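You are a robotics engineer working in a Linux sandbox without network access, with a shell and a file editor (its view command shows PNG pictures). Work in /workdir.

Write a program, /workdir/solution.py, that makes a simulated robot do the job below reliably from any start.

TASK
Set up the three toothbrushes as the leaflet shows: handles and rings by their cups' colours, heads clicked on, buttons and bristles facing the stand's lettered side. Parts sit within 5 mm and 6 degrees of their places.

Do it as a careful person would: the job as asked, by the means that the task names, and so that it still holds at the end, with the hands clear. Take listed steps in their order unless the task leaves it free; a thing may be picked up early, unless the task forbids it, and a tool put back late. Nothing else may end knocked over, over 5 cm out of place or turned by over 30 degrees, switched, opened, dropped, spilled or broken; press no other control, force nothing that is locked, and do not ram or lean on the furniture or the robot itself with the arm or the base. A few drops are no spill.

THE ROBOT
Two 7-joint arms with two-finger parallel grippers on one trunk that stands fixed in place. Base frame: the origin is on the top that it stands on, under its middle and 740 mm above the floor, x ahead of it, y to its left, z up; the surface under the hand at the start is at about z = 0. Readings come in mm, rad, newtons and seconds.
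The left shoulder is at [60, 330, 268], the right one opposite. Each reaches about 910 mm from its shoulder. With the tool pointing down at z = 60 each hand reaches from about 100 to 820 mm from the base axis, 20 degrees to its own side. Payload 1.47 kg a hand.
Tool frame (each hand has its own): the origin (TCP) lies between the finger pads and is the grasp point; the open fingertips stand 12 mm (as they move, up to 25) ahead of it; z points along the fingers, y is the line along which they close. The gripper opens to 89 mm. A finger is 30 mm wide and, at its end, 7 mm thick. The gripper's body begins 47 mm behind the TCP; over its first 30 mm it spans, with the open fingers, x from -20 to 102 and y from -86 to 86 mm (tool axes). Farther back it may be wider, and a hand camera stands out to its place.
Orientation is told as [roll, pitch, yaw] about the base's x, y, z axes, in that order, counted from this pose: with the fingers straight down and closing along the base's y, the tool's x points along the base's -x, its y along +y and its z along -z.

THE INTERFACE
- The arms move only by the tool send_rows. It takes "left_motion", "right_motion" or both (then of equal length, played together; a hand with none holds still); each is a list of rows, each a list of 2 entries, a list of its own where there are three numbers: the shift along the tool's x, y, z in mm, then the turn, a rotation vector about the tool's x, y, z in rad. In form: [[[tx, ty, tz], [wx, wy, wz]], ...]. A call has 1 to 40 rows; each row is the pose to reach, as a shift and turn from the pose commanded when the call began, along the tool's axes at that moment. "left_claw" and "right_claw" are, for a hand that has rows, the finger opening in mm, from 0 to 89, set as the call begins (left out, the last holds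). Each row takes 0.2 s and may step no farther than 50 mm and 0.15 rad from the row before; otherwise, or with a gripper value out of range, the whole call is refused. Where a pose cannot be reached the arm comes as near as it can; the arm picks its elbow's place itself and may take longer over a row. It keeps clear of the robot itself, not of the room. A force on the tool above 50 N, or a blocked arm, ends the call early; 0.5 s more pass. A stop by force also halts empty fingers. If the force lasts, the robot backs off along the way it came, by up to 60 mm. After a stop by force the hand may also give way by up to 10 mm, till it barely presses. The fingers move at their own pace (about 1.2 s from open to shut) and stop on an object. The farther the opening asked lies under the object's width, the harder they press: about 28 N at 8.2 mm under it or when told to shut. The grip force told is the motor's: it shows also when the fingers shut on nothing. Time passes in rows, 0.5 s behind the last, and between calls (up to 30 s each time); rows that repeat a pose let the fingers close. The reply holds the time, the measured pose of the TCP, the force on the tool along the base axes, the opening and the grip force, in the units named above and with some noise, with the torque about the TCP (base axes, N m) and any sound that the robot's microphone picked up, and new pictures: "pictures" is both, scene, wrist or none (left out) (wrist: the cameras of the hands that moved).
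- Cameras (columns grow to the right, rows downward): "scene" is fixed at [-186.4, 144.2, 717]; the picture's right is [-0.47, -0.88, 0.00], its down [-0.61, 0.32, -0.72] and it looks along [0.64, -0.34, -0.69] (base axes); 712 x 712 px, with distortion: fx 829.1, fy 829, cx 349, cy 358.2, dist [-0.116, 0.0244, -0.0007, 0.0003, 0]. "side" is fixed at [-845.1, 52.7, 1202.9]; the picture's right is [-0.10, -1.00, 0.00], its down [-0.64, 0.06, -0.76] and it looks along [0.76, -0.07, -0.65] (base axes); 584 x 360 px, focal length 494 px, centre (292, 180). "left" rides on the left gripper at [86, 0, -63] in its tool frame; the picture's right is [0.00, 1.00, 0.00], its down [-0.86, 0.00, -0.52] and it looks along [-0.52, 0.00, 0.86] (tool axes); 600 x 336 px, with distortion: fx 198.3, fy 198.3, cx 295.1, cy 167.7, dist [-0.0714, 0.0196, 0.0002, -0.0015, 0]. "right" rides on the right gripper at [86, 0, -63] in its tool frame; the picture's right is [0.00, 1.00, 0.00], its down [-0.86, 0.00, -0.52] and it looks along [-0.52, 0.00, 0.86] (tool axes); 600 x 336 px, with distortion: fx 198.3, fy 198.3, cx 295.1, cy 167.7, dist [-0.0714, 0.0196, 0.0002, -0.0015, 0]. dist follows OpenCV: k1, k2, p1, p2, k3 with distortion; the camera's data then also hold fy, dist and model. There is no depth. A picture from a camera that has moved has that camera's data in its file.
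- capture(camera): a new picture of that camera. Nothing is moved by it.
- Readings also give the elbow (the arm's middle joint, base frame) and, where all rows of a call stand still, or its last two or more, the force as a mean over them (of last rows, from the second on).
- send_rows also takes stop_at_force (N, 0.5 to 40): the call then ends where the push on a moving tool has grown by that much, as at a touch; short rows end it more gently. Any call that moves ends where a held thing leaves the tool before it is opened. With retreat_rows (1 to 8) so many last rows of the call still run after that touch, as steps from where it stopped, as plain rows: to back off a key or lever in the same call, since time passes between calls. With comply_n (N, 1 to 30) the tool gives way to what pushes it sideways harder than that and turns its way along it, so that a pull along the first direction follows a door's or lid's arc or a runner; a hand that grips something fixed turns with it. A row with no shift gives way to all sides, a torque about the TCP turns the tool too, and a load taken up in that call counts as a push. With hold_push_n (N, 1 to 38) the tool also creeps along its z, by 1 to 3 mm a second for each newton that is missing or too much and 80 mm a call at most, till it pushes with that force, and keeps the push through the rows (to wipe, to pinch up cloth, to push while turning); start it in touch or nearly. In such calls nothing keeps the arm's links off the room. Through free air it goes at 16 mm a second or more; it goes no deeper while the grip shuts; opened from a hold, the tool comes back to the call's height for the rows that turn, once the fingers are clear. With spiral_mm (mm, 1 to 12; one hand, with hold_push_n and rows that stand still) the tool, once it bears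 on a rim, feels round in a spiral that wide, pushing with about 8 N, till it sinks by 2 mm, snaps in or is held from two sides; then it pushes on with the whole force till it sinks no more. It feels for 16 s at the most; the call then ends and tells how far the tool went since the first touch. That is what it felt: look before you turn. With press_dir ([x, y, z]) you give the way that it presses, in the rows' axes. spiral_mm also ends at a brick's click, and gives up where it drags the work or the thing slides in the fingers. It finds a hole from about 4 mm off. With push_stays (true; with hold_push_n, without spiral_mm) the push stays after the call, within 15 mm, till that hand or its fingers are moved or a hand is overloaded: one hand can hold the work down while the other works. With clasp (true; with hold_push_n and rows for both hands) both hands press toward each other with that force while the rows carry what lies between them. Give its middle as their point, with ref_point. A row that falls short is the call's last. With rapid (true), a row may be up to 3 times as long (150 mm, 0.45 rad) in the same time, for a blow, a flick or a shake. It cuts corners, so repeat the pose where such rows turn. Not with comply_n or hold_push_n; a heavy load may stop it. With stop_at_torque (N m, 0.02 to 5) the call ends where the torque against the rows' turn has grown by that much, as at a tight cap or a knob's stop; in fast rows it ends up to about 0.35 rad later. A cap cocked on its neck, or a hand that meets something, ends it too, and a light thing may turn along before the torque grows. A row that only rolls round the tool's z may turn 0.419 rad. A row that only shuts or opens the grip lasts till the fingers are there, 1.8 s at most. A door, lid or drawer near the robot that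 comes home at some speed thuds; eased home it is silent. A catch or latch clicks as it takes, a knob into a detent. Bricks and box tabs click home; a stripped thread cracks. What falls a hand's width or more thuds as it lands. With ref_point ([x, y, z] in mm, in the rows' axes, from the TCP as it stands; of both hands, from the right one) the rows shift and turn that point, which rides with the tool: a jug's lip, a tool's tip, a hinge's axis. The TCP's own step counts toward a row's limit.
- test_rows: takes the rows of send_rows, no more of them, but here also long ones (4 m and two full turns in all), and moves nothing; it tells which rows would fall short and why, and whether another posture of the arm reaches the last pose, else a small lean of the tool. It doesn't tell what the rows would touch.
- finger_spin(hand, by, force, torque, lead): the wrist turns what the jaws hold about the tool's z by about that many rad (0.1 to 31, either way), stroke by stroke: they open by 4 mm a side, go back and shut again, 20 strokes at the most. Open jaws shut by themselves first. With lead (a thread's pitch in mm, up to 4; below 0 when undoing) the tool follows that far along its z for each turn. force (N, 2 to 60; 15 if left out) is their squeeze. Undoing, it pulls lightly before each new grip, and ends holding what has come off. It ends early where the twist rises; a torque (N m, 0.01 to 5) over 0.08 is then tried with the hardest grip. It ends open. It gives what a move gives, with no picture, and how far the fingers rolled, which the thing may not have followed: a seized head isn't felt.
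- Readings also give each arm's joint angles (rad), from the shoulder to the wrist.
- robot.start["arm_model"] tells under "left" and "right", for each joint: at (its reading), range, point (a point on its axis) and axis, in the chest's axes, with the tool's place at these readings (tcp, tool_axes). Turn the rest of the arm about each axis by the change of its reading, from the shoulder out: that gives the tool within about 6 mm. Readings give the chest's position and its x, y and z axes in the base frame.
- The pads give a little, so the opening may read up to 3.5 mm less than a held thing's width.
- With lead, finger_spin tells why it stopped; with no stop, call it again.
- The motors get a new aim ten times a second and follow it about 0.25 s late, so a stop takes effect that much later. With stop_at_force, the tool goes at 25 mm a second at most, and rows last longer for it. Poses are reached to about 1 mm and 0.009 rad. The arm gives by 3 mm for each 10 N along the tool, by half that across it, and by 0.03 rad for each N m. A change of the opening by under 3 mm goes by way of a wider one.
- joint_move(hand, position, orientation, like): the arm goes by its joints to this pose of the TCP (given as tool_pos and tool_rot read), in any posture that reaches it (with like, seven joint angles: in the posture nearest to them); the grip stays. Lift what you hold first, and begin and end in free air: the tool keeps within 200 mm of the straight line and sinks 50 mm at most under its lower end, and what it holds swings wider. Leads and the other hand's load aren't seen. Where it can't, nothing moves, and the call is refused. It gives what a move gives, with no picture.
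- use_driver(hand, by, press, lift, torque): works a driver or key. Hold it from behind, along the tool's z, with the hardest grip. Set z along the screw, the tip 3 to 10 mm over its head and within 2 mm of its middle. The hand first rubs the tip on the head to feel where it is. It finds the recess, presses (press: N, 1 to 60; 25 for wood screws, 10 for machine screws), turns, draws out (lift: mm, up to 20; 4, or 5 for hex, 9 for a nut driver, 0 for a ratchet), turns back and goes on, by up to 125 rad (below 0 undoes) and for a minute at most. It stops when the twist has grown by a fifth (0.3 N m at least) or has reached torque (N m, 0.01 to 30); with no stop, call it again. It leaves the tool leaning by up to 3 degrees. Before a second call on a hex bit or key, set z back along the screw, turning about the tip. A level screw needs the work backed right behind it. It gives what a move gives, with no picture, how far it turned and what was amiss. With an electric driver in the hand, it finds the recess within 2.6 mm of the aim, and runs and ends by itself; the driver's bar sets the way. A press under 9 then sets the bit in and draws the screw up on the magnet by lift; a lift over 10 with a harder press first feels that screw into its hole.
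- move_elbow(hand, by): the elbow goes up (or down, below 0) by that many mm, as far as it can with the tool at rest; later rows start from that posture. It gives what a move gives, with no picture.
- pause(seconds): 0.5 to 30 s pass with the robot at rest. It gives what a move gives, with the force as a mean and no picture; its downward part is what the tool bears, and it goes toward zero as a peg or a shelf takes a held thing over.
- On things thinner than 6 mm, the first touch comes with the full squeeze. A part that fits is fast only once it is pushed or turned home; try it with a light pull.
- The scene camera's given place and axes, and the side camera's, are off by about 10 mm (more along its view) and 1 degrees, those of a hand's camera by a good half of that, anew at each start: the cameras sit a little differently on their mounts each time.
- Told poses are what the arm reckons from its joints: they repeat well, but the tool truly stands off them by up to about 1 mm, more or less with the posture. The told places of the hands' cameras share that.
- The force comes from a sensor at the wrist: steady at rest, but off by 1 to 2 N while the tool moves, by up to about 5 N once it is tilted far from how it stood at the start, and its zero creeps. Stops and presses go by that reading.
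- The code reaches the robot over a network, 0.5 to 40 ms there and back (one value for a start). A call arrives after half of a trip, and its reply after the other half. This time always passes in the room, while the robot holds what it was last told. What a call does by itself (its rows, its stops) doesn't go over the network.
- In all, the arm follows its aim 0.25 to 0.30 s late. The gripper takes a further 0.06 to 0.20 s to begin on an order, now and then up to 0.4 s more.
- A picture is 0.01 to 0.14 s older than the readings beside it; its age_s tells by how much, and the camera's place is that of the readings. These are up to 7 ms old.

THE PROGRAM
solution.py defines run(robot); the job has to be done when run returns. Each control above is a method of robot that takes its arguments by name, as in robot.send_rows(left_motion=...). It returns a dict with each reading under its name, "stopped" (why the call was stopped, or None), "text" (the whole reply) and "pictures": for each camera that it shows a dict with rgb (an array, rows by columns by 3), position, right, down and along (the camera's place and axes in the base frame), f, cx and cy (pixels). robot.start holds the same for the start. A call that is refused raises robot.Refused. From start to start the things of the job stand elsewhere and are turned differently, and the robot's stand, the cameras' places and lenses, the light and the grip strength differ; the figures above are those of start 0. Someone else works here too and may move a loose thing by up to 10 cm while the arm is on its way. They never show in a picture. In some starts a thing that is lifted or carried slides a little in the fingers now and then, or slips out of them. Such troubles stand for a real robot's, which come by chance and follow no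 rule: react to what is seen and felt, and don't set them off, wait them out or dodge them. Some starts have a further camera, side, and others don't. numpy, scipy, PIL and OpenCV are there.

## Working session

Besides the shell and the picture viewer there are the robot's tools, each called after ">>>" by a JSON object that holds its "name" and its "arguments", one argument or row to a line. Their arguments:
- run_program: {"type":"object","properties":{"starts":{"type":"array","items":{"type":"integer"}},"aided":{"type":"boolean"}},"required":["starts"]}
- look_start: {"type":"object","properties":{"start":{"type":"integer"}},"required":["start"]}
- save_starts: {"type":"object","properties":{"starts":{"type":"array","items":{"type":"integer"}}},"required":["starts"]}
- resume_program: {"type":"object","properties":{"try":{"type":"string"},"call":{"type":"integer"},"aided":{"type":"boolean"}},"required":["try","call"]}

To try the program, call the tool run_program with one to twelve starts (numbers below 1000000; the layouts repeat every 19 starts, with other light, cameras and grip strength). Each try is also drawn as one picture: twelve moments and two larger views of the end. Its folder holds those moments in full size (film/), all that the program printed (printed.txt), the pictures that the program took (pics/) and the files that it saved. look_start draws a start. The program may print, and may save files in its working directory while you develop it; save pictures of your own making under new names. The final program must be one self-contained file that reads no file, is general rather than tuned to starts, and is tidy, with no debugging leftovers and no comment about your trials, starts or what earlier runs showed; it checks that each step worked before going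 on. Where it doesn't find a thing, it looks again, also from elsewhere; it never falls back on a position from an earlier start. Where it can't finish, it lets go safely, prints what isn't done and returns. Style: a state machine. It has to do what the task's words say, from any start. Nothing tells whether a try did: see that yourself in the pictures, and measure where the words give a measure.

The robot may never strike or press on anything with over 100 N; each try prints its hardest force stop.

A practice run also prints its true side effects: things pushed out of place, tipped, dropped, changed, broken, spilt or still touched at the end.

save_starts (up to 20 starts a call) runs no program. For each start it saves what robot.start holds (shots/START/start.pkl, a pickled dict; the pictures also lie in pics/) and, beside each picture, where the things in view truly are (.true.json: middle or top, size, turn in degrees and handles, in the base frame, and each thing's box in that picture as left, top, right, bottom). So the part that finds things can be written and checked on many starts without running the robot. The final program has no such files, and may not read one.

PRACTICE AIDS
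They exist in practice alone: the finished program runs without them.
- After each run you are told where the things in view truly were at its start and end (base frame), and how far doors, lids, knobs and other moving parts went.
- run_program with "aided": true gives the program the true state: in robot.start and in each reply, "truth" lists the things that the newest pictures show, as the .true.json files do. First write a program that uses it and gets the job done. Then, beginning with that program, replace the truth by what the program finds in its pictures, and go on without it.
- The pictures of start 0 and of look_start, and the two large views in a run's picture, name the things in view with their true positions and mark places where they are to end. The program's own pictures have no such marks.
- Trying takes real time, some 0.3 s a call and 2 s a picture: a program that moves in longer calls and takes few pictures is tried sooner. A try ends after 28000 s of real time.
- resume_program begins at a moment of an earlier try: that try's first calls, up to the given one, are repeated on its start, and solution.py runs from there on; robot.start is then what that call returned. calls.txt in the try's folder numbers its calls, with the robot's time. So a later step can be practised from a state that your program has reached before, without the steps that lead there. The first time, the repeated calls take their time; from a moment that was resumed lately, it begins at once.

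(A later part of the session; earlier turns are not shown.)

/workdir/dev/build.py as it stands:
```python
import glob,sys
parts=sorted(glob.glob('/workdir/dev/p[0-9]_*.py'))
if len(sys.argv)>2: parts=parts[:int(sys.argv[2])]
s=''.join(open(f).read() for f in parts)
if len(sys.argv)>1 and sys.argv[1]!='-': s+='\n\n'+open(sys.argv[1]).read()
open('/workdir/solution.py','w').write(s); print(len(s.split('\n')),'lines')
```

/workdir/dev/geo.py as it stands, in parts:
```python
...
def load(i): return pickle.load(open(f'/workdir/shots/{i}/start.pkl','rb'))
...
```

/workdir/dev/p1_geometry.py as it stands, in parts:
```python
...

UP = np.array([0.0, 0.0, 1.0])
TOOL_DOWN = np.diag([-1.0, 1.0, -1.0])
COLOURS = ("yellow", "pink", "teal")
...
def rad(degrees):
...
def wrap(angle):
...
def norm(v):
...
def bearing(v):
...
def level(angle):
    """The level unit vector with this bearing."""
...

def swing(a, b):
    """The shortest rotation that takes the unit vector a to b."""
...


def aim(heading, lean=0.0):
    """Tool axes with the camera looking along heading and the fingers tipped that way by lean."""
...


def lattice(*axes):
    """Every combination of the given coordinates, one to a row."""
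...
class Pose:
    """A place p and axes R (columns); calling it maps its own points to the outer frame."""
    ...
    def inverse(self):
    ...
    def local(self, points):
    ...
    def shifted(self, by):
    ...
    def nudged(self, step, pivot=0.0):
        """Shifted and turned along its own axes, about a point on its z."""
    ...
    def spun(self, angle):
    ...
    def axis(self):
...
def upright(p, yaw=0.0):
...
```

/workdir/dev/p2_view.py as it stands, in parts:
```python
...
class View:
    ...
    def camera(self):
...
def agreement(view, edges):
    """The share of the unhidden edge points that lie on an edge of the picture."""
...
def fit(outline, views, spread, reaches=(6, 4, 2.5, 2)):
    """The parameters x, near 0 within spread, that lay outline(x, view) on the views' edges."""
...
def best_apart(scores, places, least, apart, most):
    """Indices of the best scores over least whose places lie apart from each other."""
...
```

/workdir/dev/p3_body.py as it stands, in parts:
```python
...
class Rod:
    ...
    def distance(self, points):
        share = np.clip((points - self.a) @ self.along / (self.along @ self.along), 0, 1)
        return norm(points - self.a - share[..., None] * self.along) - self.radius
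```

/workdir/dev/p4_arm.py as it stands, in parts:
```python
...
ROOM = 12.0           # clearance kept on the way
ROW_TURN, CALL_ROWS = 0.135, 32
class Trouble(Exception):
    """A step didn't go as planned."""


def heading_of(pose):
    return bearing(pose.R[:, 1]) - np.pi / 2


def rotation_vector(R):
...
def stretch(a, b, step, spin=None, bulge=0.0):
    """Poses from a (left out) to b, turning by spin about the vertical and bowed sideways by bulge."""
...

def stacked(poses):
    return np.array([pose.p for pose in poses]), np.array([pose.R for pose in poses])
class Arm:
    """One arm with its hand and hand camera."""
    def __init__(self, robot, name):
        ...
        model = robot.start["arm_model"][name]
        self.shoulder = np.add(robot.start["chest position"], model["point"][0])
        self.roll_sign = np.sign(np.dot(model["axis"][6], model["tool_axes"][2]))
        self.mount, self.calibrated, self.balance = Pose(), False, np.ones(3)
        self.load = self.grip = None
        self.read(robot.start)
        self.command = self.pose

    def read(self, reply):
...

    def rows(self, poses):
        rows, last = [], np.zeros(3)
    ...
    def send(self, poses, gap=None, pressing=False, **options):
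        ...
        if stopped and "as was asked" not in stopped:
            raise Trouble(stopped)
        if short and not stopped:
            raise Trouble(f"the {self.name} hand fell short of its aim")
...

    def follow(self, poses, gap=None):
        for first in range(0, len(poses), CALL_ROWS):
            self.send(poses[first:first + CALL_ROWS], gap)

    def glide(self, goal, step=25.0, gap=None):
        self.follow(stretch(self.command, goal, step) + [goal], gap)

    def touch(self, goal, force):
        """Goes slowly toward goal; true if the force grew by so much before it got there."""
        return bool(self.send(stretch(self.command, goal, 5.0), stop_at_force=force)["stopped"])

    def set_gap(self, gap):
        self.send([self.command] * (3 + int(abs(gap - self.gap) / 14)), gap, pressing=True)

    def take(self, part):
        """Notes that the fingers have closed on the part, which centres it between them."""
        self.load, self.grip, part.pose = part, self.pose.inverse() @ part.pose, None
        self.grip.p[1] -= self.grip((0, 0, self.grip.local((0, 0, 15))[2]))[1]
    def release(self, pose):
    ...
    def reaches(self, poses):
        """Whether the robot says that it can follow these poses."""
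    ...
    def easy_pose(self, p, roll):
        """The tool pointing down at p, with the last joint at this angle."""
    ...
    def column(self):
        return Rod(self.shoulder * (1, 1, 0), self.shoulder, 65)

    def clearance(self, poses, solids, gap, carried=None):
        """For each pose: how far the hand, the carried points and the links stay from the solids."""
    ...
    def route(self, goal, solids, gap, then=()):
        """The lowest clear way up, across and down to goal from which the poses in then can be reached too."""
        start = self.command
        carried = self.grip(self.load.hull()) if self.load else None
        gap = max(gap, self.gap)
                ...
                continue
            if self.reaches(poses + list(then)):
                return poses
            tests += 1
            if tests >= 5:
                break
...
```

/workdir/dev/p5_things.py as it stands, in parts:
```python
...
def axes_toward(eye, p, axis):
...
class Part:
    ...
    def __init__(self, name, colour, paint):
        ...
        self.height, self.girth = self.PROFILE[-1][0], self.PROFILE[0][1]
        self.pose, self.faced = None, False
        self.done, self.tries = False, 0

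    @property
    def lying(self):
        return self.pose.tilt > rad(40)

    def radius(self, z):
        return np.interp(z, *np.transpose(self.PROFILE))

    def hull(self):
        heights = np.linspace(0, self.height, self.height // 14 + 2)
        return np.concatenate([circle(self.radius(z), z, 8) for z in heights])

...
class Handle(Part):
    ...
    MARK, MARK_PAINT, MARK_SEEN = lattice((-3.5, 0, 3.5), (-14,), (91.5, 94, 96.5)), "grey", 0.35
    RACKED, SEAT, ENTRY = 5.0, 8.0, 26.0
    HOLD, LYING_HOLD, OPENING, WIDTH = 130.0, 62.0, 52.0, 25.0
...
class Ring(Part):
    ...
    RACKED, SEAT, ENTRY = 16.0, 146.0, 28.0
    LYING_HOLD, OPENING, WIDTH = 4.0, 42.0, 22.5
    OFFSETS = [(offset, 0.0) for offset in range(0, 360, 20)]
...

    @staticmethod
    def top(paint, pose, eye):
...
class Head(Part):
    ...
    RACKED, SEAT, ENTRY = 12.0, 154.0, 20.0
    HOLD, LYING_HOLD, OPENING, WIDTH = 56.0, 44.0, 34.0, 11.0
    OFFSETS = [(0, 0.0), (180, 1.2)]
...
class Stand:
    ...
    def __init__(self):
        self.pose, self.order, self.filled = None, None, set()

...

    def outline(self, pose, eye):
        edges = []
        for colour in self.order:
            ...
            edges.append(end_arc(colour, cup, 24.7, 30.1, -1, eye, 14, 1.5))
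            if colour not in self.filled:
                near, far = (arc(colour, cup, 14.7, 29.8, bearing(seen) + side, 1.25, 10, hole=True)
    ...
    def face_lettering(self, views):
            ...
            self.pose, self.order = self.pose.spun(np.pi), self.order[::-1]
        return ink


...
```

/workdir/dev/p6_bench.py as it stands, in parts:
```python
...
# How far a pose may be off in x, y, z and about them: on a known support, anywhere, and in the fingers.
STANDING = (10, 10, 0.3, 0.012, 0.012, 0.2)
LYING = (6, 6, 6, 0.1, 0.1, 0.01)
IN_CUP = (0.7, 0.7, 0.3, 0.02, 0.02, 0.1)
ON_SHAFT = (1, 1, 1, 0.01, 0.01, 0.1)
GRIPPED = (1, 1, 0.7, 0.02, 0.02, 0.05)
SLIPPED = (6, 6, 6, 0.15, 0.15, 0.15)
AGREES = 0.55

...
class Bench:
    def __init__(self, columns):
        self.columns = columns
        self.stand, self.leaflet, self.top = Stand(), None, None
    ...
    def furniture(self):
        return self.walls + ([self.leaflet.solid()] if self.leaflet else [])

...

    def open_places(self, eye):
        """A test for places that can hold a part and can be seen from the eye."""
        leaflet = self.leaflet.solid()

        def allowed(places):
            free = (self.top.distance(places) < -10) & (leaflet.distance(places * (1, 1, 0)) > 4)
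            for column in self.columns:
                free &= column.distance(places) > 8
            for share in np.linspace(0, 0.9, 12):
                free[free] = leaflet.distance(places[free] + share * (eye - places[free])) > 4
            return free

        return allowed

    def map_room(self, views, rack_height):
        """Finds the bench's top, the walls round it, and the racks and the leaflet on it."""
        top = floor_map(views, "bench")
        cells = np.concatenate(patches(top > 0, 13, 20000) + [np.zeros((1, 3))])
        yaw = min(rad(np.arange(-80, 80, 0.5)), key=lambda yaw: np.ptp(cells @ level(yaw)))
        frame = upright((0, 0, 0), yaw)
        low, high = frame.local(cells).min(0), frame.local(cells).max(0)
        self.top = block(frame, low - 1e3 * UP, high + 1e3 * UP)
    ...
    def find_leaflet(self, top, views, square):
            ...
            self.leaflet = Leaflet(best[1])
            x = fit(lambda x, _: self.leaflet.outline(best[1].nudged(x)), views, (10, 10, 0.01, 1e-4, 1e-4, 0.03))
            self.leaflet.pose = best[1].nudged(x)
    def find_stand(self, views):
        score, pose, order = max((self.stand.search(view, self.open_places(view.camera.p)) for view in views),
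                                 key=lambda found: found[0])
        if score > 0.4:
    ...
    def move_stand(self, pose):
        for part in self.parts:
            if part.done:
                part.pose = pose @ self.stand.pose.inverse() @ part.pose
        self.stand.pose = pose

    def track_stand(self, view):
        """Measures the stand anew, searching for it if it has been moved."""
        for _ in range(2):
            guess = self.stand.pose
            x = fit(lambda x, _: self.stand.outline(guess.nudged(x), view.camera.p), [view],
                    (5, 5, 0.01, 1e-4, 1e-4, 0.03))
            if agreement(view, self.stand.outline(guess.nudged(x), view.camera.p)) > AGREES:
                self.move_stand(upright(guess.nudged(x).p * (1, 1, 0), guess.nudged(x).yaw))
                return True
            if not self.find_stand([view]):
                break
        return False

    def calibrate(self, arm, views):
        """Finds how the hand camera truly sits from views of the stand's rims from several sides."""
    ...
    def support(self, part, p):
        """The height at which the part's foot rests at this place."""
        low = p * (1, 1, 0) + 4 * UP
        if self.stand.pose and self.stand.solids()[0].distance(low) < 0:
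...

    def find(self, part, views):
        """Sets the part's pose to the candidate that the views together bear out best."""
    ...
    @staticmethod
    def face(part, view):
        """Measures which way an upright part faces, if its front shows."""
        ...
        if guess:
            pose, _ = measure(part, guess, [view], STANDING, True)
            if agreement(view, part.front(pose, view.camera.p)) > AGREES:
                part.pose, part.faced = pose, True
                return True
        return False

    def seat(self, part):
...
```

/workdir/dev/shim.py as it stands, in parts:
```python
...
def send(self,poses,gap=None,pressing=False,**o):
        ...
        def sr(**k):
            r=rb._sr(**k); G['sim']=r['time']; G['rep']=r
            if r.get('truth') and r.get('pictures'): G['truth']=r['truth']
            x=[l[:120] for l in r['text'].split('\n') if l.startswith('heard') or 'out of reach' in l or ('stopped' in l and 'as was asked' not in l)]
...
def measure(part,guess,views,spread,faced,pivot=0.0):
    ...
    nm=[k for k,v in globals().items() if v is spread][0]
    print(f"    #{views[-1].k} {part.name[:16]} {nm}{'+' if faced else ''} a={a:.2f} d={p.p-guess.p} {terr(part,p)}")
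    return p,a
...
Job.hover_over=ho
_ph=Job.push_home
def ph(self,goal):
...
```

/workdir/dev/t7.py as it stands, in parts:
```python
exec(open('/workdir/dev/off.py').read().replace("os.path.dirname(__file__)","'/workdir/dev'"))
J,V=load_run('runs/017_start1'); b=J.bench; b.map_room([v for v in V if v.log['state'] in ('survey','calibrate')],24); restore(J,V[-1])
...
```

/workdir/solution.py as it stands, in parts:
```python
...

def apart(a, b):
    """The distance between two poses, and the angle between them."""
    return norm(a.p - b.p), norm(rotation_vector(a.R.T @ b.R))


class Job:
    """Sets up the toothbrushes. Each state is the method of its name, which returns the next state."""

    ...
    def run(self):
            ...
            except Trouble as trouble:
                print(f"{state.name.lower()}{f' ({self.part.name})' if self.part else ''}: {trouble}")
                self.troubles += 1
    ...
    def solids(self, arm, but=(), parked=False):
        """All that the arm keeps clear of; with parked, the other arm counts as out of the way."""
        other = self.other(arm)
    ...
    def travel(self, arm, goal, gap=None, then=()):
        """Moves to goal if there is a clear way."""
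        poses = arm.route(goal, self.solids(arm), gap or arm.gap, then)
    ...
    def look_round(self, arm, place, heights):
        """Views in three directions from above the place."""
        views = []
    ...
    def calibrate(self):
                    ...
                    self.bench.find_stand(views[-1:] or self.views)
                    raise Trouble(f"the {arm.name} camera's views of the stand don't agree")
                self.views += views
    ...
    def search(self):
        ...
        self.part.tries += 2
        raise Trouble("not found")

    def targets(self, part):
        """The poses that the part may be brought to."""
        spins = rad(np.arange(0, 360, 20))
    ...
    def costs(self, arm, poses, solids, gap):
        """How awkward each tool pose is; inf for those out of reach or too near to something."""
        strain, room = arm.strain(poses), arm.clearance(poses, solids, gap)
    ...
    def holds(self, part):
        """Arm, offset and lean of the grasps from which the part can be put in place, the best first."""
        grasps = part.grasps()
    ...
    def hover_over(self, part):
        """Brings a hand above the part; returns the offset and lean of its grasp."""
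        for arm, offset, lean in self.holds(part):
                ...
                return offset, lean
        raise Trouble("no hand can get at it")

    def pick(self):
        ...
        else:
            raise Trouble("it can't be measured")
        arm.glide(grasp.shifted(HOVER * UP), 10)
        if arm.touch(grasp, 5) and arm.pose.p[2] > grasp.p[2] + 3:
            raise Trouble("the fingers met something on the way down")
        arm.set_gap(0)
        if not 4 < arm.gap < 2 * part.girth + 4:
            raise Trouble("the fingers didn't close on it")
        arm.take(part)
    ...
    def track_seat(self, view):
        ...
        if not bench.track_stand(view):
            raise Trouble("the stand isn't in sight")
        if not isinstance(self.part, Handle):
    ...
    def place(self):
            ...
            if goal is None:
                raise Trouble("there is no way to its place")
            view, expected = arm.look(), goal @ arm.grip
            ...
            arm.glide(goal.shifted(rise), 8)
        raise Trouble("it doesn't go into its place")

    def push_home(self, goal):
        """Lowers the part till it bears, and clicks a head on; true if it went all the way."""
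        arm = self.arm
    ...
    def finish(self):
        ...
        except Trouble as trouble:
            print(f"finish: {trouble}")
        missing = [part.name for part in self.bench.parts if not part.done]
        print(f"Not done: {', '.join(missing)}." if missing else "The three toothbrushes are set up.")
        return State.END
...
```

```bash
cd /workdir; cat > dev/p7_job.py <<'EOF'


# ----------------------------------------------------------------------------
# The job
# ----------------------------------------------------------------------------

HIGH, PARKED = 335.0, 300.0     # TCP heights for looking round and for waiting
OPEN = 89.0
HOVER = 65.0                    # from a grasp up to where the hand looks at the part
LIFT = 45.0
ABOVE_SEAT = 16.0               # from where a part enters its seat up to where the hand looks at both
HANDLE_SQUARE, BRUSH_SQUARE = rad(3.0), rad(4.5)
MOST_TRIES, MOST_TROUBLES = 9, 30


class State(Enum):
    SURVEY = auto()       # map the bench and find the stand
    CALIBRATE = auto()    # measure the hand cameras on the stand, and find the parts
    CHOOSE = auto()       # take up the next step of the leaflet
    SEARCH = auto()       # look for a part whose place isn't known
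    LOCATE = auto()       # measure it from near by
    PICK = auto()
    PLACE = auto()
    INSPECT = auto()      # see whether it sits as it should
    ALIGN = auto()        # turn a finished toothbrush square to the stand
    RECOVER = auto()
    FINISH = auto()
    END = auto()


def apart(a, b):
    """The distance between two poses, and the angle between them."""
    return norm(a.p - b.p), norm(rotation_vector(a.R.T @ b.R))


def first(results):
    return next((result for result in results if result), None)


class Job:
    """Sets up the toothbrushes. Each state is the method of its name, which returns the next state."""

    def __init__(self, robot):
        self.arms = [Arm(robot, "left"), Arm(robot, "right")]
        self.arm = self.arms[0]
        mast = Rod((-30, 0, 0), (-60, 0, 600), 55)
        cameras = [Rod(picture["position"], picture["position"] - 60 * np.array(picture["along"]), 50)
                   for name, picture in robot.start["pictures"].items() if name in ("scene", "side")]
        self.bench = Bench([arm.column() for arm in self.arms], [mast] + cameras)
        self.views = []
        self.part = None
        self.setting_down = False     # the part is to be stood on the bench, to be taken anew
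        self.unreviewed = list(self.bench.heads.values())
        self.troubles = 0

    def run(self):
        state = State.SURVEY
        while state is not State.END:
            try:
                state = getattr(self, state.name.lower())()
            except Trouble as trouble:
                print(f"{state.name.lower()}{f' ({self.part.name})' if self.part else ''}: {trouble}")
                self.troubles += 1
                state = State.RECOVER if self.troubles < MOST_TROUBLES else State.FINISH

    # Getting about

    def other(self, arm):
        return self.arms[arm is self.arms[0]]

    def solids(self, arm, but=(), parked=False):
        """All that the arm keeps clear of; with parked, the other arm counts as out of the way."""
        other = self.other(arm)
        return self.bench.solids(but) + other.solids(self.parking(other)[0] if parked else other.pose)

    def travel(self, arm, goal, gap=None, then=()):
        """Moves to goal if there is a clear way."""
        poses = arm.route(goal, self.solids(arm), gap or arm.gap, then)
        if poses:
            arm.follow(poses, gap)
        return bool(poses)

    def parking(self, arm):
        """Poses in which the arm can wait, those clear of the other arm's work first."""
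        work = [self.other(arm).shoulder] + [thing.pose.p for thing in (self.bench.stand, self.part)
                                             if thing and thing.pose]
        lanes = [Rod(a * FLAT, b * FLAT, 0) for a, b in itertools.combinations_with_replacement(work, 2)]
        poses = [arm.easy_pose(arm.shoulder * FLAT + radius * level(rad(degrees)) + PARKED * UP, roll)
                 for degrees in range(-90, 91, 10) for radius in (210, 270, 330) for roll in (2, 0, -2)]
        poses = [arm.pose, *itertools.compress(poses, arm.clearance(poses, self.bench.furniture(), OPEN) > 15)]
        p = stacked(poses)[0]
        room = np.minimum(np.min([lane.distance(p * FLAT) for lane in lanes], 0), 360)
        ways = [norm(pose.p - arm.pose.p) + 100 * apart(pose, arm.pose)[1] for pose in poses]
        return [poses[k] for k in np.argsort(0.04 * np.array(ways) - room)]

    def park(self, arm):
        first(pose is arm.pose or self.travel(arm, pose) for pose in self.parking(arm)[:20])

    def use(self, arm):
        self.park(self.other(arm))
        self.arm = arm

    def costs(self, arm, poses, solids, gap, least=2.0):
        """How awkward each tool pose is; inf for those out of reach or too near to something."""
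        strain, room = arm.strain(poses), arm.clearance(poses, solids, gap)
        return np.where((strain < 1.05) & (room > least), strain ** 2 + np.maximum(15 - room, 0) / 15, np.inf)

    def look_round(self, arm, place, heights):
        """Views in three directions from above the place."""
        views = []
        for roll in np.copysign(2, arm.roll) * np.array([1, 0, -1]):
            if any(self.travel(arm, arm.easy_pose((*place[:2], z), roll), OPEN) for z in heights):
                views.append(arm.look())
        return views

    def lookouts(self):
        """Views from above where the hand is, then from above other places of the bench."""
        yield self.look_round(self.arm, self.arm.pose.p, (260, 300, HIGH))
        spots = lattice((230, 460), (0, -280, 280, -560, 560), (0,))
        for spot in sorted(spots[self.bench.top.distance(spots) < -100], key=lambda p: norm(p - self.arm.pose.p)):
            self.use(min(self.arms, key=lambda arm: abs(norm(spot - arm.shoulder) - 480)))
            yield self.look_round(self.arm, spot, (260, 300, HIGH))

    def view_of(self, point, heading, gap):
        """A view from above the point, the camera looking as nearly along heading as it can."""
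        ways = lattice(rad(np.arange(-180, 180, 20)), rad(np.array([0, -15, 15, -30, 30])), (0, 50))
        poses = [Pose(point + (HOVER + rise) * UP, aim(heading + off, lean)) for off, lean, rise in ways]
        options = []
        for arm in self.arms:
            costs = self.costs(arm, poses, self.solids(arm, parked=True), gap, ROOM)
            costs += ways ** 2 @ (1.0, 1.0, 1e-4) + 0.3 * (arm is not self.arm)
            options += [(costs[k], arm, poses[k]) for k in np.argsort(costs)[:12] if np.isfinite(costs[k])]
        for _, arm, pose in sorted(options, key=lambda option: option[0]):
            self.use(arm)
            if self.travel(arm, pose, gap):
                return arm.look()
        raise Trouble("no hand can look at it")

    # Choosing grasps

    def targets(self, part):
        """The poses that the part may be brought to."""
        spins = rad(np.arange(0, 360, 20))
        if self.setting_down:
            return [upright(spot, spin) for spot in self.bench.free_spots(part) for spin in spins]
        seat = self.bench.seat(part)
        return [seat.spun(spin) for spin in spins] if isinstance(part, Ring) else [seat]

    def placings(self, arm, grip, targets, solids):
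        """Cost and tool pose for each target that the part can be brought to when held so, the best first."""
        poses = [target @ grip.inverse() for target in targets]
        costs = self.costs(arm, poses, solids, self.part.OPENING)
        costs += [abs(wrap(heading_of(pose) - self.bench.stand.pose.yaw - np.pi / 2)) / 10 for pose in poses]
        return [(costs[k], poses[k]) for k in np.argsort(costs) if np.isfinite(costs[k])]

    def holds(self, part):
        """Arm, offset and lean of the grasps from which the part can be put in place, the best first."""
        grasps, targets, options = part.grasps(), self.targets(part), []
        poses = [part.grasp(offset, lean) for offset, lean, _ in grasps]
        for arm in self.arms:
            solids = self.solids(arm, [part, self.bench.handles[part.colour]], parked=True)
            costs = self.costs(arm, poses, solids, part.OPENING)
            costs += [cost + 0.2 * (arm is not self.arm) for _, _, cost in grasps]
            for k in np.argsort(costs)[:min(16, np.isfinite(costs).sum())]:
                for cost, _ in self.placings(arm, poses[k].inverse() @ part.pose, targets, solids)[:1]:
                    options.append((costs[k] + cost, arm, *grasps[k][:2]))
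        return [option[1:] for option in sorted(options, key=lambda option: option[0])]

    def hover_over(self, part):
        """Brings a hand above the part; returns the offset and lean of its grasp."""
        for arm, offset, lean in self.holds(part):
            self.use(arm)
            grasp = part.grasp(offset, lean)
            if self.travel(arm, grasp.shifted(HOVER * UP), part.OPENING, [grasp]):
                return offset, lean
        raise Trouble("no hand can get at it")

    def grab(self, part):
        """Closes a hand on the part; false if it isn't seen where it was."""
        self.setting_down = part.lying
        hold = self.hover_over(part)
        arm, expected = self.arm, part.grasp(*hold)
        if not self.bench.sight(part, arm.look()) or not part.measured:
            return False
        grasp = part.grasp(*hold)
        shift, angle = apart(grasp, expected)
        if shift > 10 or angle > rad(12):
            return False
        arm.glide(grasp.shifted(HOVER * UP), 10)
        if arm.touch(grasp, 5) and arm.pose.p[2] > grasp.p[2] + 3:
            raise Trouble("the fingers met something on the way down")
        arm.set_gap(0)
        if abs(arm.gap - part.WIDTH) > 6:
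            raise Trouble("the fingers didn't close on it")
        arm.take(part)
        return True

    # Putting in place

    def check_grip(self, view):
        """Measures how the part sits in the fingers, where it may have slid."""
        arm, part = self.arm, self.part
        held = view.tool @ arm.grip
        pivot = held.local(view.tool.p)[2]
        fits = [measure(part, held, [view], GRIPPED, part.faced, pivot)]
        fits += [measure(part, held.shifted(-slid * UP), [view], SLID, part.faced, pivot) for slid in (0, 4, 8, 14)]
        pose, agrees = max(fits, key=lambda found: found[1] + 0.08 * (found is fits[0]))
        if agrees > AGREES:
            arm.grip = view.tool.inverse() @ pose

    def push_home(self, goal):
        """Lowers the part till it bears, and clicks a head on; true if it went all the way."""
        arm, part = self.arm, self.part
        if self.setting_down or not isinstance(part, Head):
            arm.touch(goal.shifted(-8 * UP), 4)
            return arm.pose.p[2] < goal.p[2] + (4 if isinstance(part, Ring) else 12)
        arm.touch(goal.shifted(6 * UP), 7)
        if arm.pose.p[2] > goal.p[2] + 12:
            return False
        part.clicked = any("snap" in arm.press(goal.shifted(-depth * UP), 26)["text"] for depth in (8, 13))
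        return part.clicked

    # States

    def survey(self):
        for arm in self.arms:
            self.views += self.look_round(arm, arm.pose.p, [HIGH])
        for views in itertools.chain([[]], self.lookouts()):
            self.views += views
            self.bench.map_room(self.views, FULL_RACK)
            if self.bench.find_stand(self.views[::-1]):
                return State.CALIBRATE
        raise Trouble("the stand isn't in sight")

    def calibrate(self):
        bench = self.bench
        for arm in self.arms:
            if not arm.calibrated:
                self.use(arm)
                views = self.look_round(arm, bench.stand.pose.p, (140, 180, 220, 260, 300))
                if self.travel(arm, Pose((*arm.pose.p[:2], 300), arm.command.R)):
                    views.append(arm.look())
                if len(views) < 3 or not bench.calibrate(arm, views):
                    self.views = views + self.views if not bench.find_stand(views[-1:]) else self.views
                    raise Trouble(f"the {arm.name} camera's views of the stand don't agree")
                self.views += views
                bench.stand.face_lettering(views)
        bench.map_room(self.views, BARE_RACK)
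        for part in bench.parts:
            bench.find(part, self.views, False)
        return State.CHOOSE

    def choose(self):
        """Finds what is missing; then goes by the leaflet: all handles, all rings, all heads, a last look."""
        parts = [part for part in self.bench.parts if not part.done]
        stuck = {part.colour for part in parts if part.tries >= MOST_TRIES}
        parts = sorted((part for part in parts if part.colour not in stuck), key=lambda part: bool(part.pose))
        if parts:
            self.part = parts[0]
            self.part.tries += 1
            return State.INSPECT if self.part.at_seat else State.LOCATE if self.part.pose else State.SEARCH
        self.unreviewed = [head for head in self.unreviewed if head.done]
        if self.unreviewed:
            self.part = self.unreviewed.pop()
            return State.INSPECT
        return State.FINISH

    def search(self):
        for views in self.lookouts():
            if any(self.bench.find(self.part, views, lying) for lying in (False, True)):
                return State.CHOOSE
        self.part.tries += MOST_TRIES // 2
        raise Trouble("not found")

    def locate(self):
        part = self.part
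        for side in rad(np.array([0, 120, 240, 60, 180])):
            if part.measured:
                return State.PICK
            ahead = bearing(part.pose.axis) if part.lying else part.pose.yaw
            view = self.view_of(part.pose((0, 0, part.hold)), ahead + np.pi / 2 + side, part.OPENING)
            if not self.bench.sight(part, view):
                return State.CHOOSE
        raise Trouble("it can't be measured")

    def pick(self):
        if not self.grab(self.part):
            return State.CHOOSE
        self.arm.glide(self.arm.command.shifted(LIFT * UP), 12)
        return State.PLACE

    def place(self):
        arm, part, bench = self.arm, self.part, self.bench
        rise = (ABOVE_SEAT + (0 if self.setting_down else part.ENTRY)) * UP
        for _ in range(4):
            placings = self.placings(arm, arm.grip, self.targets(part), self.solids(arm, [bench.handles[part.colour]]))
            goal = first(self.travel(arm, pose.shifted(rise), then=[pose]) and pose for _, pose in placings[:8])
            if not goal:
                raise Trouble("there is no way to its place")
            view, expected = arm.look(), goal @ arm.grip
            self.check_grip(view)
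            if not self.setting_down and not bench.track_seat(part, view):
                raise Trouble("its place isn't in sight")
            target = min(self.targets(part), key=lambda target: np.dot(apart(target, expected), (1, 100)))
            shift, angle = apart(target @ arm.grip.inverse(), goal)
            if shift > 20 or angle > rad(10):
                continue
            goal = target @ arm.grip.inverse()
            arm.glide(goal.shifted(rise), 8)
            if self.push_home(goal):
                arm.release(target)
                part.at_seat = not self.setting_down
                part.faced &= part.at_seat
                arm.glide(arm.command.shifted(HOVER * UP), 15)
                return State.INSPECT if part.at_seat else State.CHOOSE
            arm.glide(goal.shifted(rise), 8)
        raise Trouble("it doesn't go into its place")

    def inspect(self):
        part, bench = self.part, self.bench
        part.done = False
        view = self.view_of(bench.seat(part)((0, 0, part.HOLD)), bench.stand.pose.yaw + np.pi / 2, part.OPENING)
        if not bench.track_stand(view):
            raise Trouble("the stand isn't in sight")
        part.at_seat = bench.check_seat(part, view)
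        if isinstance(part, Handle):
            part.at_seat &= part.faced and abs(bench.askew(part)) < HANDLE_SQUARE
        if isinstance(part, Head) and part.at_seat:
            if max(abs(bench.askew(part)), abs(bench.askew(bench.handles[part.colour]))) > BRUSH_SQUARE:
                return State.ALIGN
        part.done = part.at_seat
        return State.CHOOSE

    def align(self):
        head = self.part
        if self.grab(head):
            arm, held = self.arm, self.arm.pose @ self.arm.grip
            target = held.spun(-wrap(held.yaw - self.bench.stand.pose.yaw) / 2
                               - self.bench.askew(self.bench.handles[head.colour]) / 2)
            arm.glide(target @ arm.grip.inverse(), 5)
            arm.release(target)
            arm.glide(arm.command.shifted(HOVER * UP), 15)
        return State.CHOOSE

    def recover(self):
        arm, part = self.arm, self.part
        arm.wait(3)
        if arm.holding:
            self.setting_down = True
            return State.PLACE
        if arm.load:
            arm.load = None
            part.at_seat = norm((arm.pose(arm.grip.p) - self.bench.seat(part).p) * FLAT) < 25
        if arm.gap < OPEN / 2:
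            arm.set_gap(part.OPENING if part else OPEN)
        self.travel(arm, Pose((*arm.pose.p[:2], min(arm.pose.p[2] + HOVER, PARKED)), arm.command.R))
        if not self.bench.stand.pose:
            return State.SURVEY
        return State.CHOOSE if all(arm.calibrated for arm in self.arms) else State.CALIBRATE

    def finish(self):
        arm = self.arm
        try:
            if arm.holding:
                arm.touch(Pose(arm.pose.p * FLAT, arm.command.R), 4)
                arm.release(arm.pose @ arm.grip)
                arm.glide(arm.command.shifted(HOVER * UP), 15)
            self.park(arm)
        except Trouble as trouble:
            print(f"finish: {trouble}")
        missing = [part.name for part in self.bench.parts if not part.done]
        print(f"Not done: {', '.join(missing)}." if missing else "The three toothbrushes are set up.")
        return State.END


def run(robot):
    Job(robot).run()
EOF
python3 - <<'EOF'
def edit(p,pairs):
    s=open('/workdir/dev/'+p).read()
    for a,b in pairs:
        assert a in s,(p,a)
        s=s.replace(a,b)
    open('/workdir/dev/'+p,'w').write(s)
def between(p,a,b):
    s=open('/workdir/dev/'+p).read(); i=s.index(a); return s[i:s.index(b,i)] if b else s[i:]
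edit('p1_geometry.py',[("UP = np.array([0.0, 0.0, 1.0])\n","UP, FLAT = np.array([0.0, 0.0, 1.0]), np.array([1.0, 1.0, 0.0])\n"),
 (between('p1_geometry.py','def swing(','def aim('),'')])
edit('p3_body.py',[("/ (self.along @ self.along), 0, 1)","/ max(self.along @ self.along, 1e-9), 0, 1)")])
edit('p4_arm.py',[
 ("        self.load = self.grip = None\n","        self.load = self.grip = None\n        self.bumps = []\n"),
 ("    def rows(self, poses):",'''    @property
    def holding(self):
        return self.load is not None and self.gap > 3

    def wait(self, seconds):
        self.read(self.robot.pause(seconds=seconds))

    def rows(self, poses):'''),
 ('''            raise Trouble(stopped)
''','''            raise (Bump if "blocked" in stopped or "limit" in stopped else Trouble)(stopped)
        if self.load and not self.holding:
            raise Trouble("it slipped out of the fingers")
'''),
 ('''    """A step didn't go as planned."""
''','''    """A step didn't go as planned."""


class Bump(Trouble):
    """The arm ran into something."""
'''),
 (between('p4_arm.py','    def follow(','    def glide('),'''    def follow(self, poses, gap=None):
        """Moves along the poses; where it bumps, it notes the place and backs off the way it came."""
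        way = [self.command] + poses
        try:
            for first in range(0, len(poses), CALL_ROWS):
                self.send(poses[first:first + CALL_ROWS], gap)
        except Bump:
            here = np.argmin([np.dot(apart(pose, self.pose), (1, 300)) for pose in way])
            self.bumps.append(way[min(here + 1, len(poses))].p)
            for pose in way[max(here - 3, 0):here][::-1]:
                self.send(stretch(self.command, pose, 15.0))
            raise

'''),
 ('''    def set_gap(self''','''    def press(self, goal, force):
        return self.send(stretch(self.command, goal, 1.5), pressing=True, stop_at_force=force)

    def set_gap(self'''),
 ("self.load, self.grip, part.pose = part, self.pose.inverse() @ part.pose, None","self.load, self.grip = part, self.pose.inverse() @ part.pose\n        part.pose, part.views = None, []"),
 ("carried = self.grip(self.load.hull()) if self.load else None","carried = self.grip(self.load.hull()) if self.load else None"),
 ("            if self.reaches(poses + list(then)):","            if any(norm(p[1:] - bump).min(initial=np.inf) < 30 for bump in self.bumps):\n                continue\n            if self.reaches(poses + list(then)):"),
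 ("if tests >= 5:","if tests >= 3:"),
 ("self.shoulder * (1, 1, 0)","self.shoulder * FLAT"),
 ("def stacked(poses):",'''def apart(a, b):
    """The distance between two poses, and the angle between them."""
    return norm(a.p - b.p), norm(rotation_vector(a.R.T @ b.R))


def stacked(poses):''')])
edit('p7_job.py',[(between('p7_job.py','def apart(','def first('),'')])
edit('p5_things.py',[
 ('''        self.pose, self.faced = None, False
        self.done, self.tries = False, 0
''','''        self.pose, self.faced, self.views = None, False, []
        self.at_seat = self.clicked = self.done = False
        self.tries = 0
'''),
 ('''    def radius(self, z):''','''    @property
    def measured(self):
        """Whether its pose is known well enough to choose a grasp."""
        return len(self.views) > 1 if self.lying else self.faced or self.MARK is None

    @property
    def hold(self):
        return self.LYING_HOLD if self.lying else self.HOLD

    def radius(self, z):'''),
 ('''        heights = np.linspace(0, self.height, self.height // 14 + 2)''','''        """Points round the part, with room for it to slide down in the fingers."""
        heights = np.linspace(-10, self.height, self.height // 14 + 3)'''),
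 ("    RACKED, SEAT, ENTRY = 5.0,","    NECK = lattice((-2.5, 0, 2.5), (-7,), (140.5, 142, 143.5))\n    RACKED, SEAT, ENTRY = 5.0,"),
 ("    LYING_HOLD, OPENING, WIDTH = 4.0, 42.0, 22.5","    HOLD, LYING_HOLD, OPENING, WIDTH = 26.0, 4.0, 42.0, 22.5"),
 ("        self.pose, self.order, self.filled = None, None, set()","        self.pose = self.order = None"),
 ("    def outline(self, pose, eye):\n        edges = []","    def outline(self, pose, eye, filled=()):\n        edges = []"),
 ("if colour not in self.filled:","if colour not in filled:"),
 ("        return ink\n","")])
edit('p6_bench.py',[
 ("SLIPPED = (6, 6, 6, 0.15, 0.15, 0.15)","SLID = (3, 3, 3, 0.06, 0.06, 0.1)"),
 ("ON_SHAFT = (1, 1, 1, 0.01, 0.01, 0.1)","ON_SHAFT = (1, 1, 2, 0.01, 0.01, 0.1)"),
 ("    def __init__(self, columns):\n        self.columns = columns","    def __init__(self, columns, fixtures):\n        self.columns, self.fixtures = columns, fixtures"),
 ("return self.walls + ([self.leaflet.solid()] if self.leaflet else [])","return self.walls + self.fixtures + ([self.leaflet.solid()] if self.leaflet else [])"),
 (between('p6_bench.py','    def open_places(','    def map_room('),'''    def open_places(self, eye):
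        """A test for places that can hold a part and can be seen from the eye."""
        def allowed(places):
            free = self.top.distance(places) < -10
            for solid in self.columns + self.fixtures:
                free &= solid.distance(places) > 8
            for share in np.linspace(0, 0.9, 12) if self.leaflet else ():
                free[free] = self.leaflet.solid().distance(places[free] + share * (eye - places[free])) > 4
            return free

        return allowed

    def free_spots(self, part):
        """Places on the bench with room all round, near to both arms."""
        spots = lattice(np.arange(150, 650, 25), np.arange(-450, 451, 25), (4,))
        room = np.min([-self.top.distance(spots)]
                      + [solid.distance(spots) for solid in self.solids([part])[1:] + self.columns], 0)
        scores = np.minimum(room, 120) - norm(spots - (330, 0, 0)) / 8
        return spots[best_apart(scores + 100, spots, 0, 90, 4)] * FLAT

'''),
 ("            if part.done:\n                part.pose = pose @","            if part.at_seat and part.pose:\n                part.pose = pose @"),
 (between('p6_bench.py','    def track_stand(','    def calibrate('),'''    def track_stand(self, view):
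        """Measures the stand anew, searching for it if it has been moved."""
        filled = [colour for colour in COLOURS if self.handles[colour].at_seat]
        for _ in range(2):
            guess, eye = self.stand.pose, view.camera.p
            pose = guess.nudged(fit(lambda x, _: self.stand.outline(guess.nudged(x), eye, filled), [view], FLAT_ON_BENCH))
            if agreement(view, self.stand.outline(pose, eye, filled)) > AGREES:
                self.move_stand(upright(pose.p * FLAT, pose.yaw))
                return True
            if not self.find_stand([view]):
                break
        return False

'''),
 ("views, (10, 10, 0.01, 1e-4, 1e-4, 0.03))","views, FLAT_ON_BENCH)"),
 ("STANDING = (","FLAT_ON_BENCH = (8, 8, 0.01, 1e-4, 1e-4, 0.03)\nSTANDING = ("),
 ("low = p * (1, 1, 0) + 4 * UP","low = p * FLAT + 4 * UP"),
 (between('p6_bench.py','    def find(self, part','    @staticmethod'),'''    def find(self, part, views, lying):
        """Sets the part's pose to the candidate that the views together bear out best."""
        poses = [pose for view in views for pose in self.candidates(part, view, lying)]
        if not poses:
            return False
        p, R = stacked(poses)
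        scores = np.array([part.likeness(view, p, R[..., 2]) for view in views])
        support = np.nansum(np.clip(scores, 0, 1) ** 2, 0) / (np.isfinite(scores).sum(0) + 0.5)
        best = np.argmax(support)
        if support[best] < 0.2:
            return False
        guess = poses[best] if lying else upright(p[best], bearing(self.top.normals[0]) - np.pi / 2)
        clearest = [views[k] for k in np.argsort(-scores[:, best])[:3] if scores[k, best] > 0.5]
        part.pose = measure(part, guess, clearest, LYING if lying else STANDING, False)[0]
        part.faced, part.views = False, []
        return True

    def sight(self, part, view):
        """Measures a loose part in a near view, searching the view if it isn't where it was."""
        def guesses():
            yield part.pose, part.faced, part.views[-2:] * int(part.lying)
            for lying in (False, True):
                yield from ((pose, False, []) for pose in self.candidates(part, view, lying))

        for guess, faced, earlier in guesses():
            standing = guess.tilt < rad(40)
            pose, agrees = measure(part, guess, earlier + [view], STANDING if standing else LYING, False)
            if agrees > AGREES and part.likeness(view, pose.p[None], pose.axis[None])[0] > 0.35:
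                part.pose, part.faced, part.views = pose, faced and norm(pose.p - guess.p) < 8, earlier + [view]
                if standing:
                    self.face(part, view, STANDING)
                return True
        part.pose = None
        return False

'''),
 ("    def face(part, view):","    def face(part, view, spread):"),
 ("pose, _ = measure(part, guess, [view], STANDING, True)","pose, _ = measure(part, guess, [view], spread, True)"),
 ("""                part.pose, part.faced = pose, True
                return True
        return False
""","""                part.pose, part.faced = pose, True
"""),
])
open('/workdir/dev/p6_bench.py','a').write('''
    def askew(self, part):
        return wrap(part.pose.yaw - self.stand.pose.yaw)

    def track_seat(self, part, view):
        """Measures the stand, and the handle that a ring or a head goes on."""
        if not self.track_stand(view):
            return False
        handle = self.handles[part.colour]
        if part is not handle:
            pose, agrees = measure(handle, handle.pose, [view], IN_CUP, True)
            if agrees < IN_PLACE:
                return False
            handle.pose = pose
        return True

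    def check_seat(self, part, view):
        """Whether the part sits in its place. Its pose is measured if it is at or near there, else forgotten."""
        handle, seat = self.handles[part.colour], self.seat(part)
        if part is not handle:
            self.track_seat(part, view)
        if isinstance(part, Ring):
            neck = Pose(handle.pose.p, axes_toward(view.camera.p, handle.pose.p, handle.pose.axis))(Handle.NECK)
            covered = view.share(part.paint, neck) > 0.5
            down, perched = (agreement(view, Ring.top(part.paint, seat.shifted(z * UP), view.camera.p)) for z in (0, 8))
            handle.ringed = covered and down > perched
            part.pose = seat.shifted(8 * UP * (not handle.ringed)) if covered else None
            return handle.ringed
        spread = IN_CUP if part is handle else ON_SHAFT
        part.pose, agrees = measure(part, seat, [view], spread, False)
        if agrees < IN_PLACE:
            part.pose = None
            return False
        part.faced = False
        self.face(part, view, spread)
        return part is handle or part.clicked
''')
edit('p6_bench.py',[("AGREES = 0.55","AGREES, IN_PLACE = 0.6, 0.45")])
s=open('/workdir/dev/shim.py').read()
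s=s.replace("    print(f\"    #{views[-1].k}","    if G.get('state')!='calibrate' and nm!='SLID': print(f\"    #{views[-1].k}")
s=s.replace("_ph=Job.push_home",'''_cg=Job.check_grip
def cg(self,view):
    g=self.arm.grip; _cg(self,view); n=self.arm.grip
    print('    grip',n.p-g.p,np.degrees(rotation_vector(g.R.T@n.R)),terr(self.part,view.tool@n))
Job.check_grip=cg
_cs=Bench.check_seat
def cs(self,part,view):
    r=_cs(self,part,view); h=self.handles[part.colour]
    print('    seated',r,view.arm.name,'askew',[round(float(np.degrees(self.askew(p))),1) for p in (h,part) if p.pose and p.MARK is not None],part.faced); return r
Bench.check_seat=cs
_ph=Job.push_home''')
open('/workdir/dev/shim.py','w').write(s)
EOF
sed -i 's/MOST_TROUBLES = 9, 30/MOST_TROUBLES = 9, 5/' dev/p7_job.py
python3 dev/t7.py | sed 's/np.float..//g;s/array//g'
```

```text
[ 442.25 -294.12   12.  ] -123.62587166786726
left [1.3  1.95 0.69 2.61 0.17 3.24 0.16 1.3  0.69 1.95 0.17 2.61 0.16 3.24]
[ 6.  2. -3. -2. -7. -8. -5.  6. -3.  2. -7. -2. -5. -8.]
[(9, 'Block', ([19.])), (15, 'Handle', ([10.])), (18, 'Ring', ([10.])), (19, 'Head', ([6.]))]
 place [0.   0.06 0.   0.39 0.   0.71 0.   0.   0.   0.06 0.   0.39 0.   0.71]
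[32. 29. 29. 28. 28. 27. 27. 32. 29. 29. 28. 28. 27. 27.]
[]
right [0.05 0.2  0.09 0.29 0.26 0.34 0.   0.   0.09 0.   0.26 0.   0.   0.  ]
[ 6.  2. -3. -2. -7. -8. -5.  6. -3.  2. -7. -2. -5. -8.]
[(9, 'Block', ([19.])), (15, 'Handle', ([10.])), (18, 'Ring', ([10.])), (19, 'Head', ([6.]))]
 place [0.34 0.39 0.26 0.42 0.12 0.43 0.21 0.   0.   0.   0.   0.   0.21 0.  ]
[32. 29. 29. 28. 28. 27. 27. 32. 29. 29. 28. 28. 27. 27.]
[]
[(<__main__.Arm object at 0x7f11147b4910>, (0.0), (0.0)), (<__main__.Arm object at 0x7f11147b4910>, (0.0), (-0.20943951023931956)), (<__main__.Arm object at 0x7f11147b4910>, (3.141592653589793), (0.0)), (<__main__.Arm object at 0x7f11147b4910>, (3.141592653589793), (0.20943951023931956))]
```

```bash
cd /workdir; cat > dev/ed.py <<'EOF'
def edit(p,pairs):
    s=open('/workdir/dev/'+p).read()
    for a,b in pairs:
        assert a in s,(p,a)
        s=s.replace(a,b)
    open('/workdir/dev/'+p,'w').write(s)
def between(p,a,b):
    s=open('/workdir/dev/'+p).read(); i=s.index(a); return s[i:s.index(b,i)] if b else s[i:]
EOF
python3 - <<'EOF'
exec(open('/workdir/dev/ed.py').read())
edit('p5_things.py',[("56.0, 44.0, 34.0, 11.0","57.0, 44.0, 29.0, 11.0")])
edit('p7_job.py',[("MOST_TRIES, MOST_TROUBLES = 9, 5","MOST_TRIES, MOST_TROUBLES = 12, 5"),
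("                    self.views = views + self.views if not bench.find_stand(views[-1:]) else self.views\n","                    bench.find_stand(views[-1:])\n"),
('''            if self.bench.find_stand(self.views[::-1]):
                return State.CALIBRATE
        raise Trouble("the stand isn't in sight")
''','''            if self.bench.find_stand(self.views) and self.bench.leaflet:
                break
        return State.CALIBRATE if self.bench.stand.pose else State.FINISH
'''),
('''                raise Trouble("its place isn't in sight")''','''                bench.handles[part.colour].done = False
                raise Trouble("its place isn't in sight")'''),
('''        if arm.holding:
            self.setting_down = True
''','''        if arm.holding and part.clicked:
            arm.release(self.bench.seat(part))
            part.at_seat = True
        if arm.holding:
            self.setting_down = True
''')])
edit('p6_bench.py',[("        score, pose, order = max((self.stand.search(view, self.open_places(view.camera.p)) for view in views),\n                                 key=lambda found: found[0])","        score, pose, order = max((self.stand.search(view, self.open_places(view.camera.p)) for view in views),\n                                 key=lambda found: found[0], default=(0, None, None))")])
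EOF
python3 dev/build.py dev/shim.py; python3 -m pyflakes solution.py 2>/dev/null | head
```

```text
1637 lines
```

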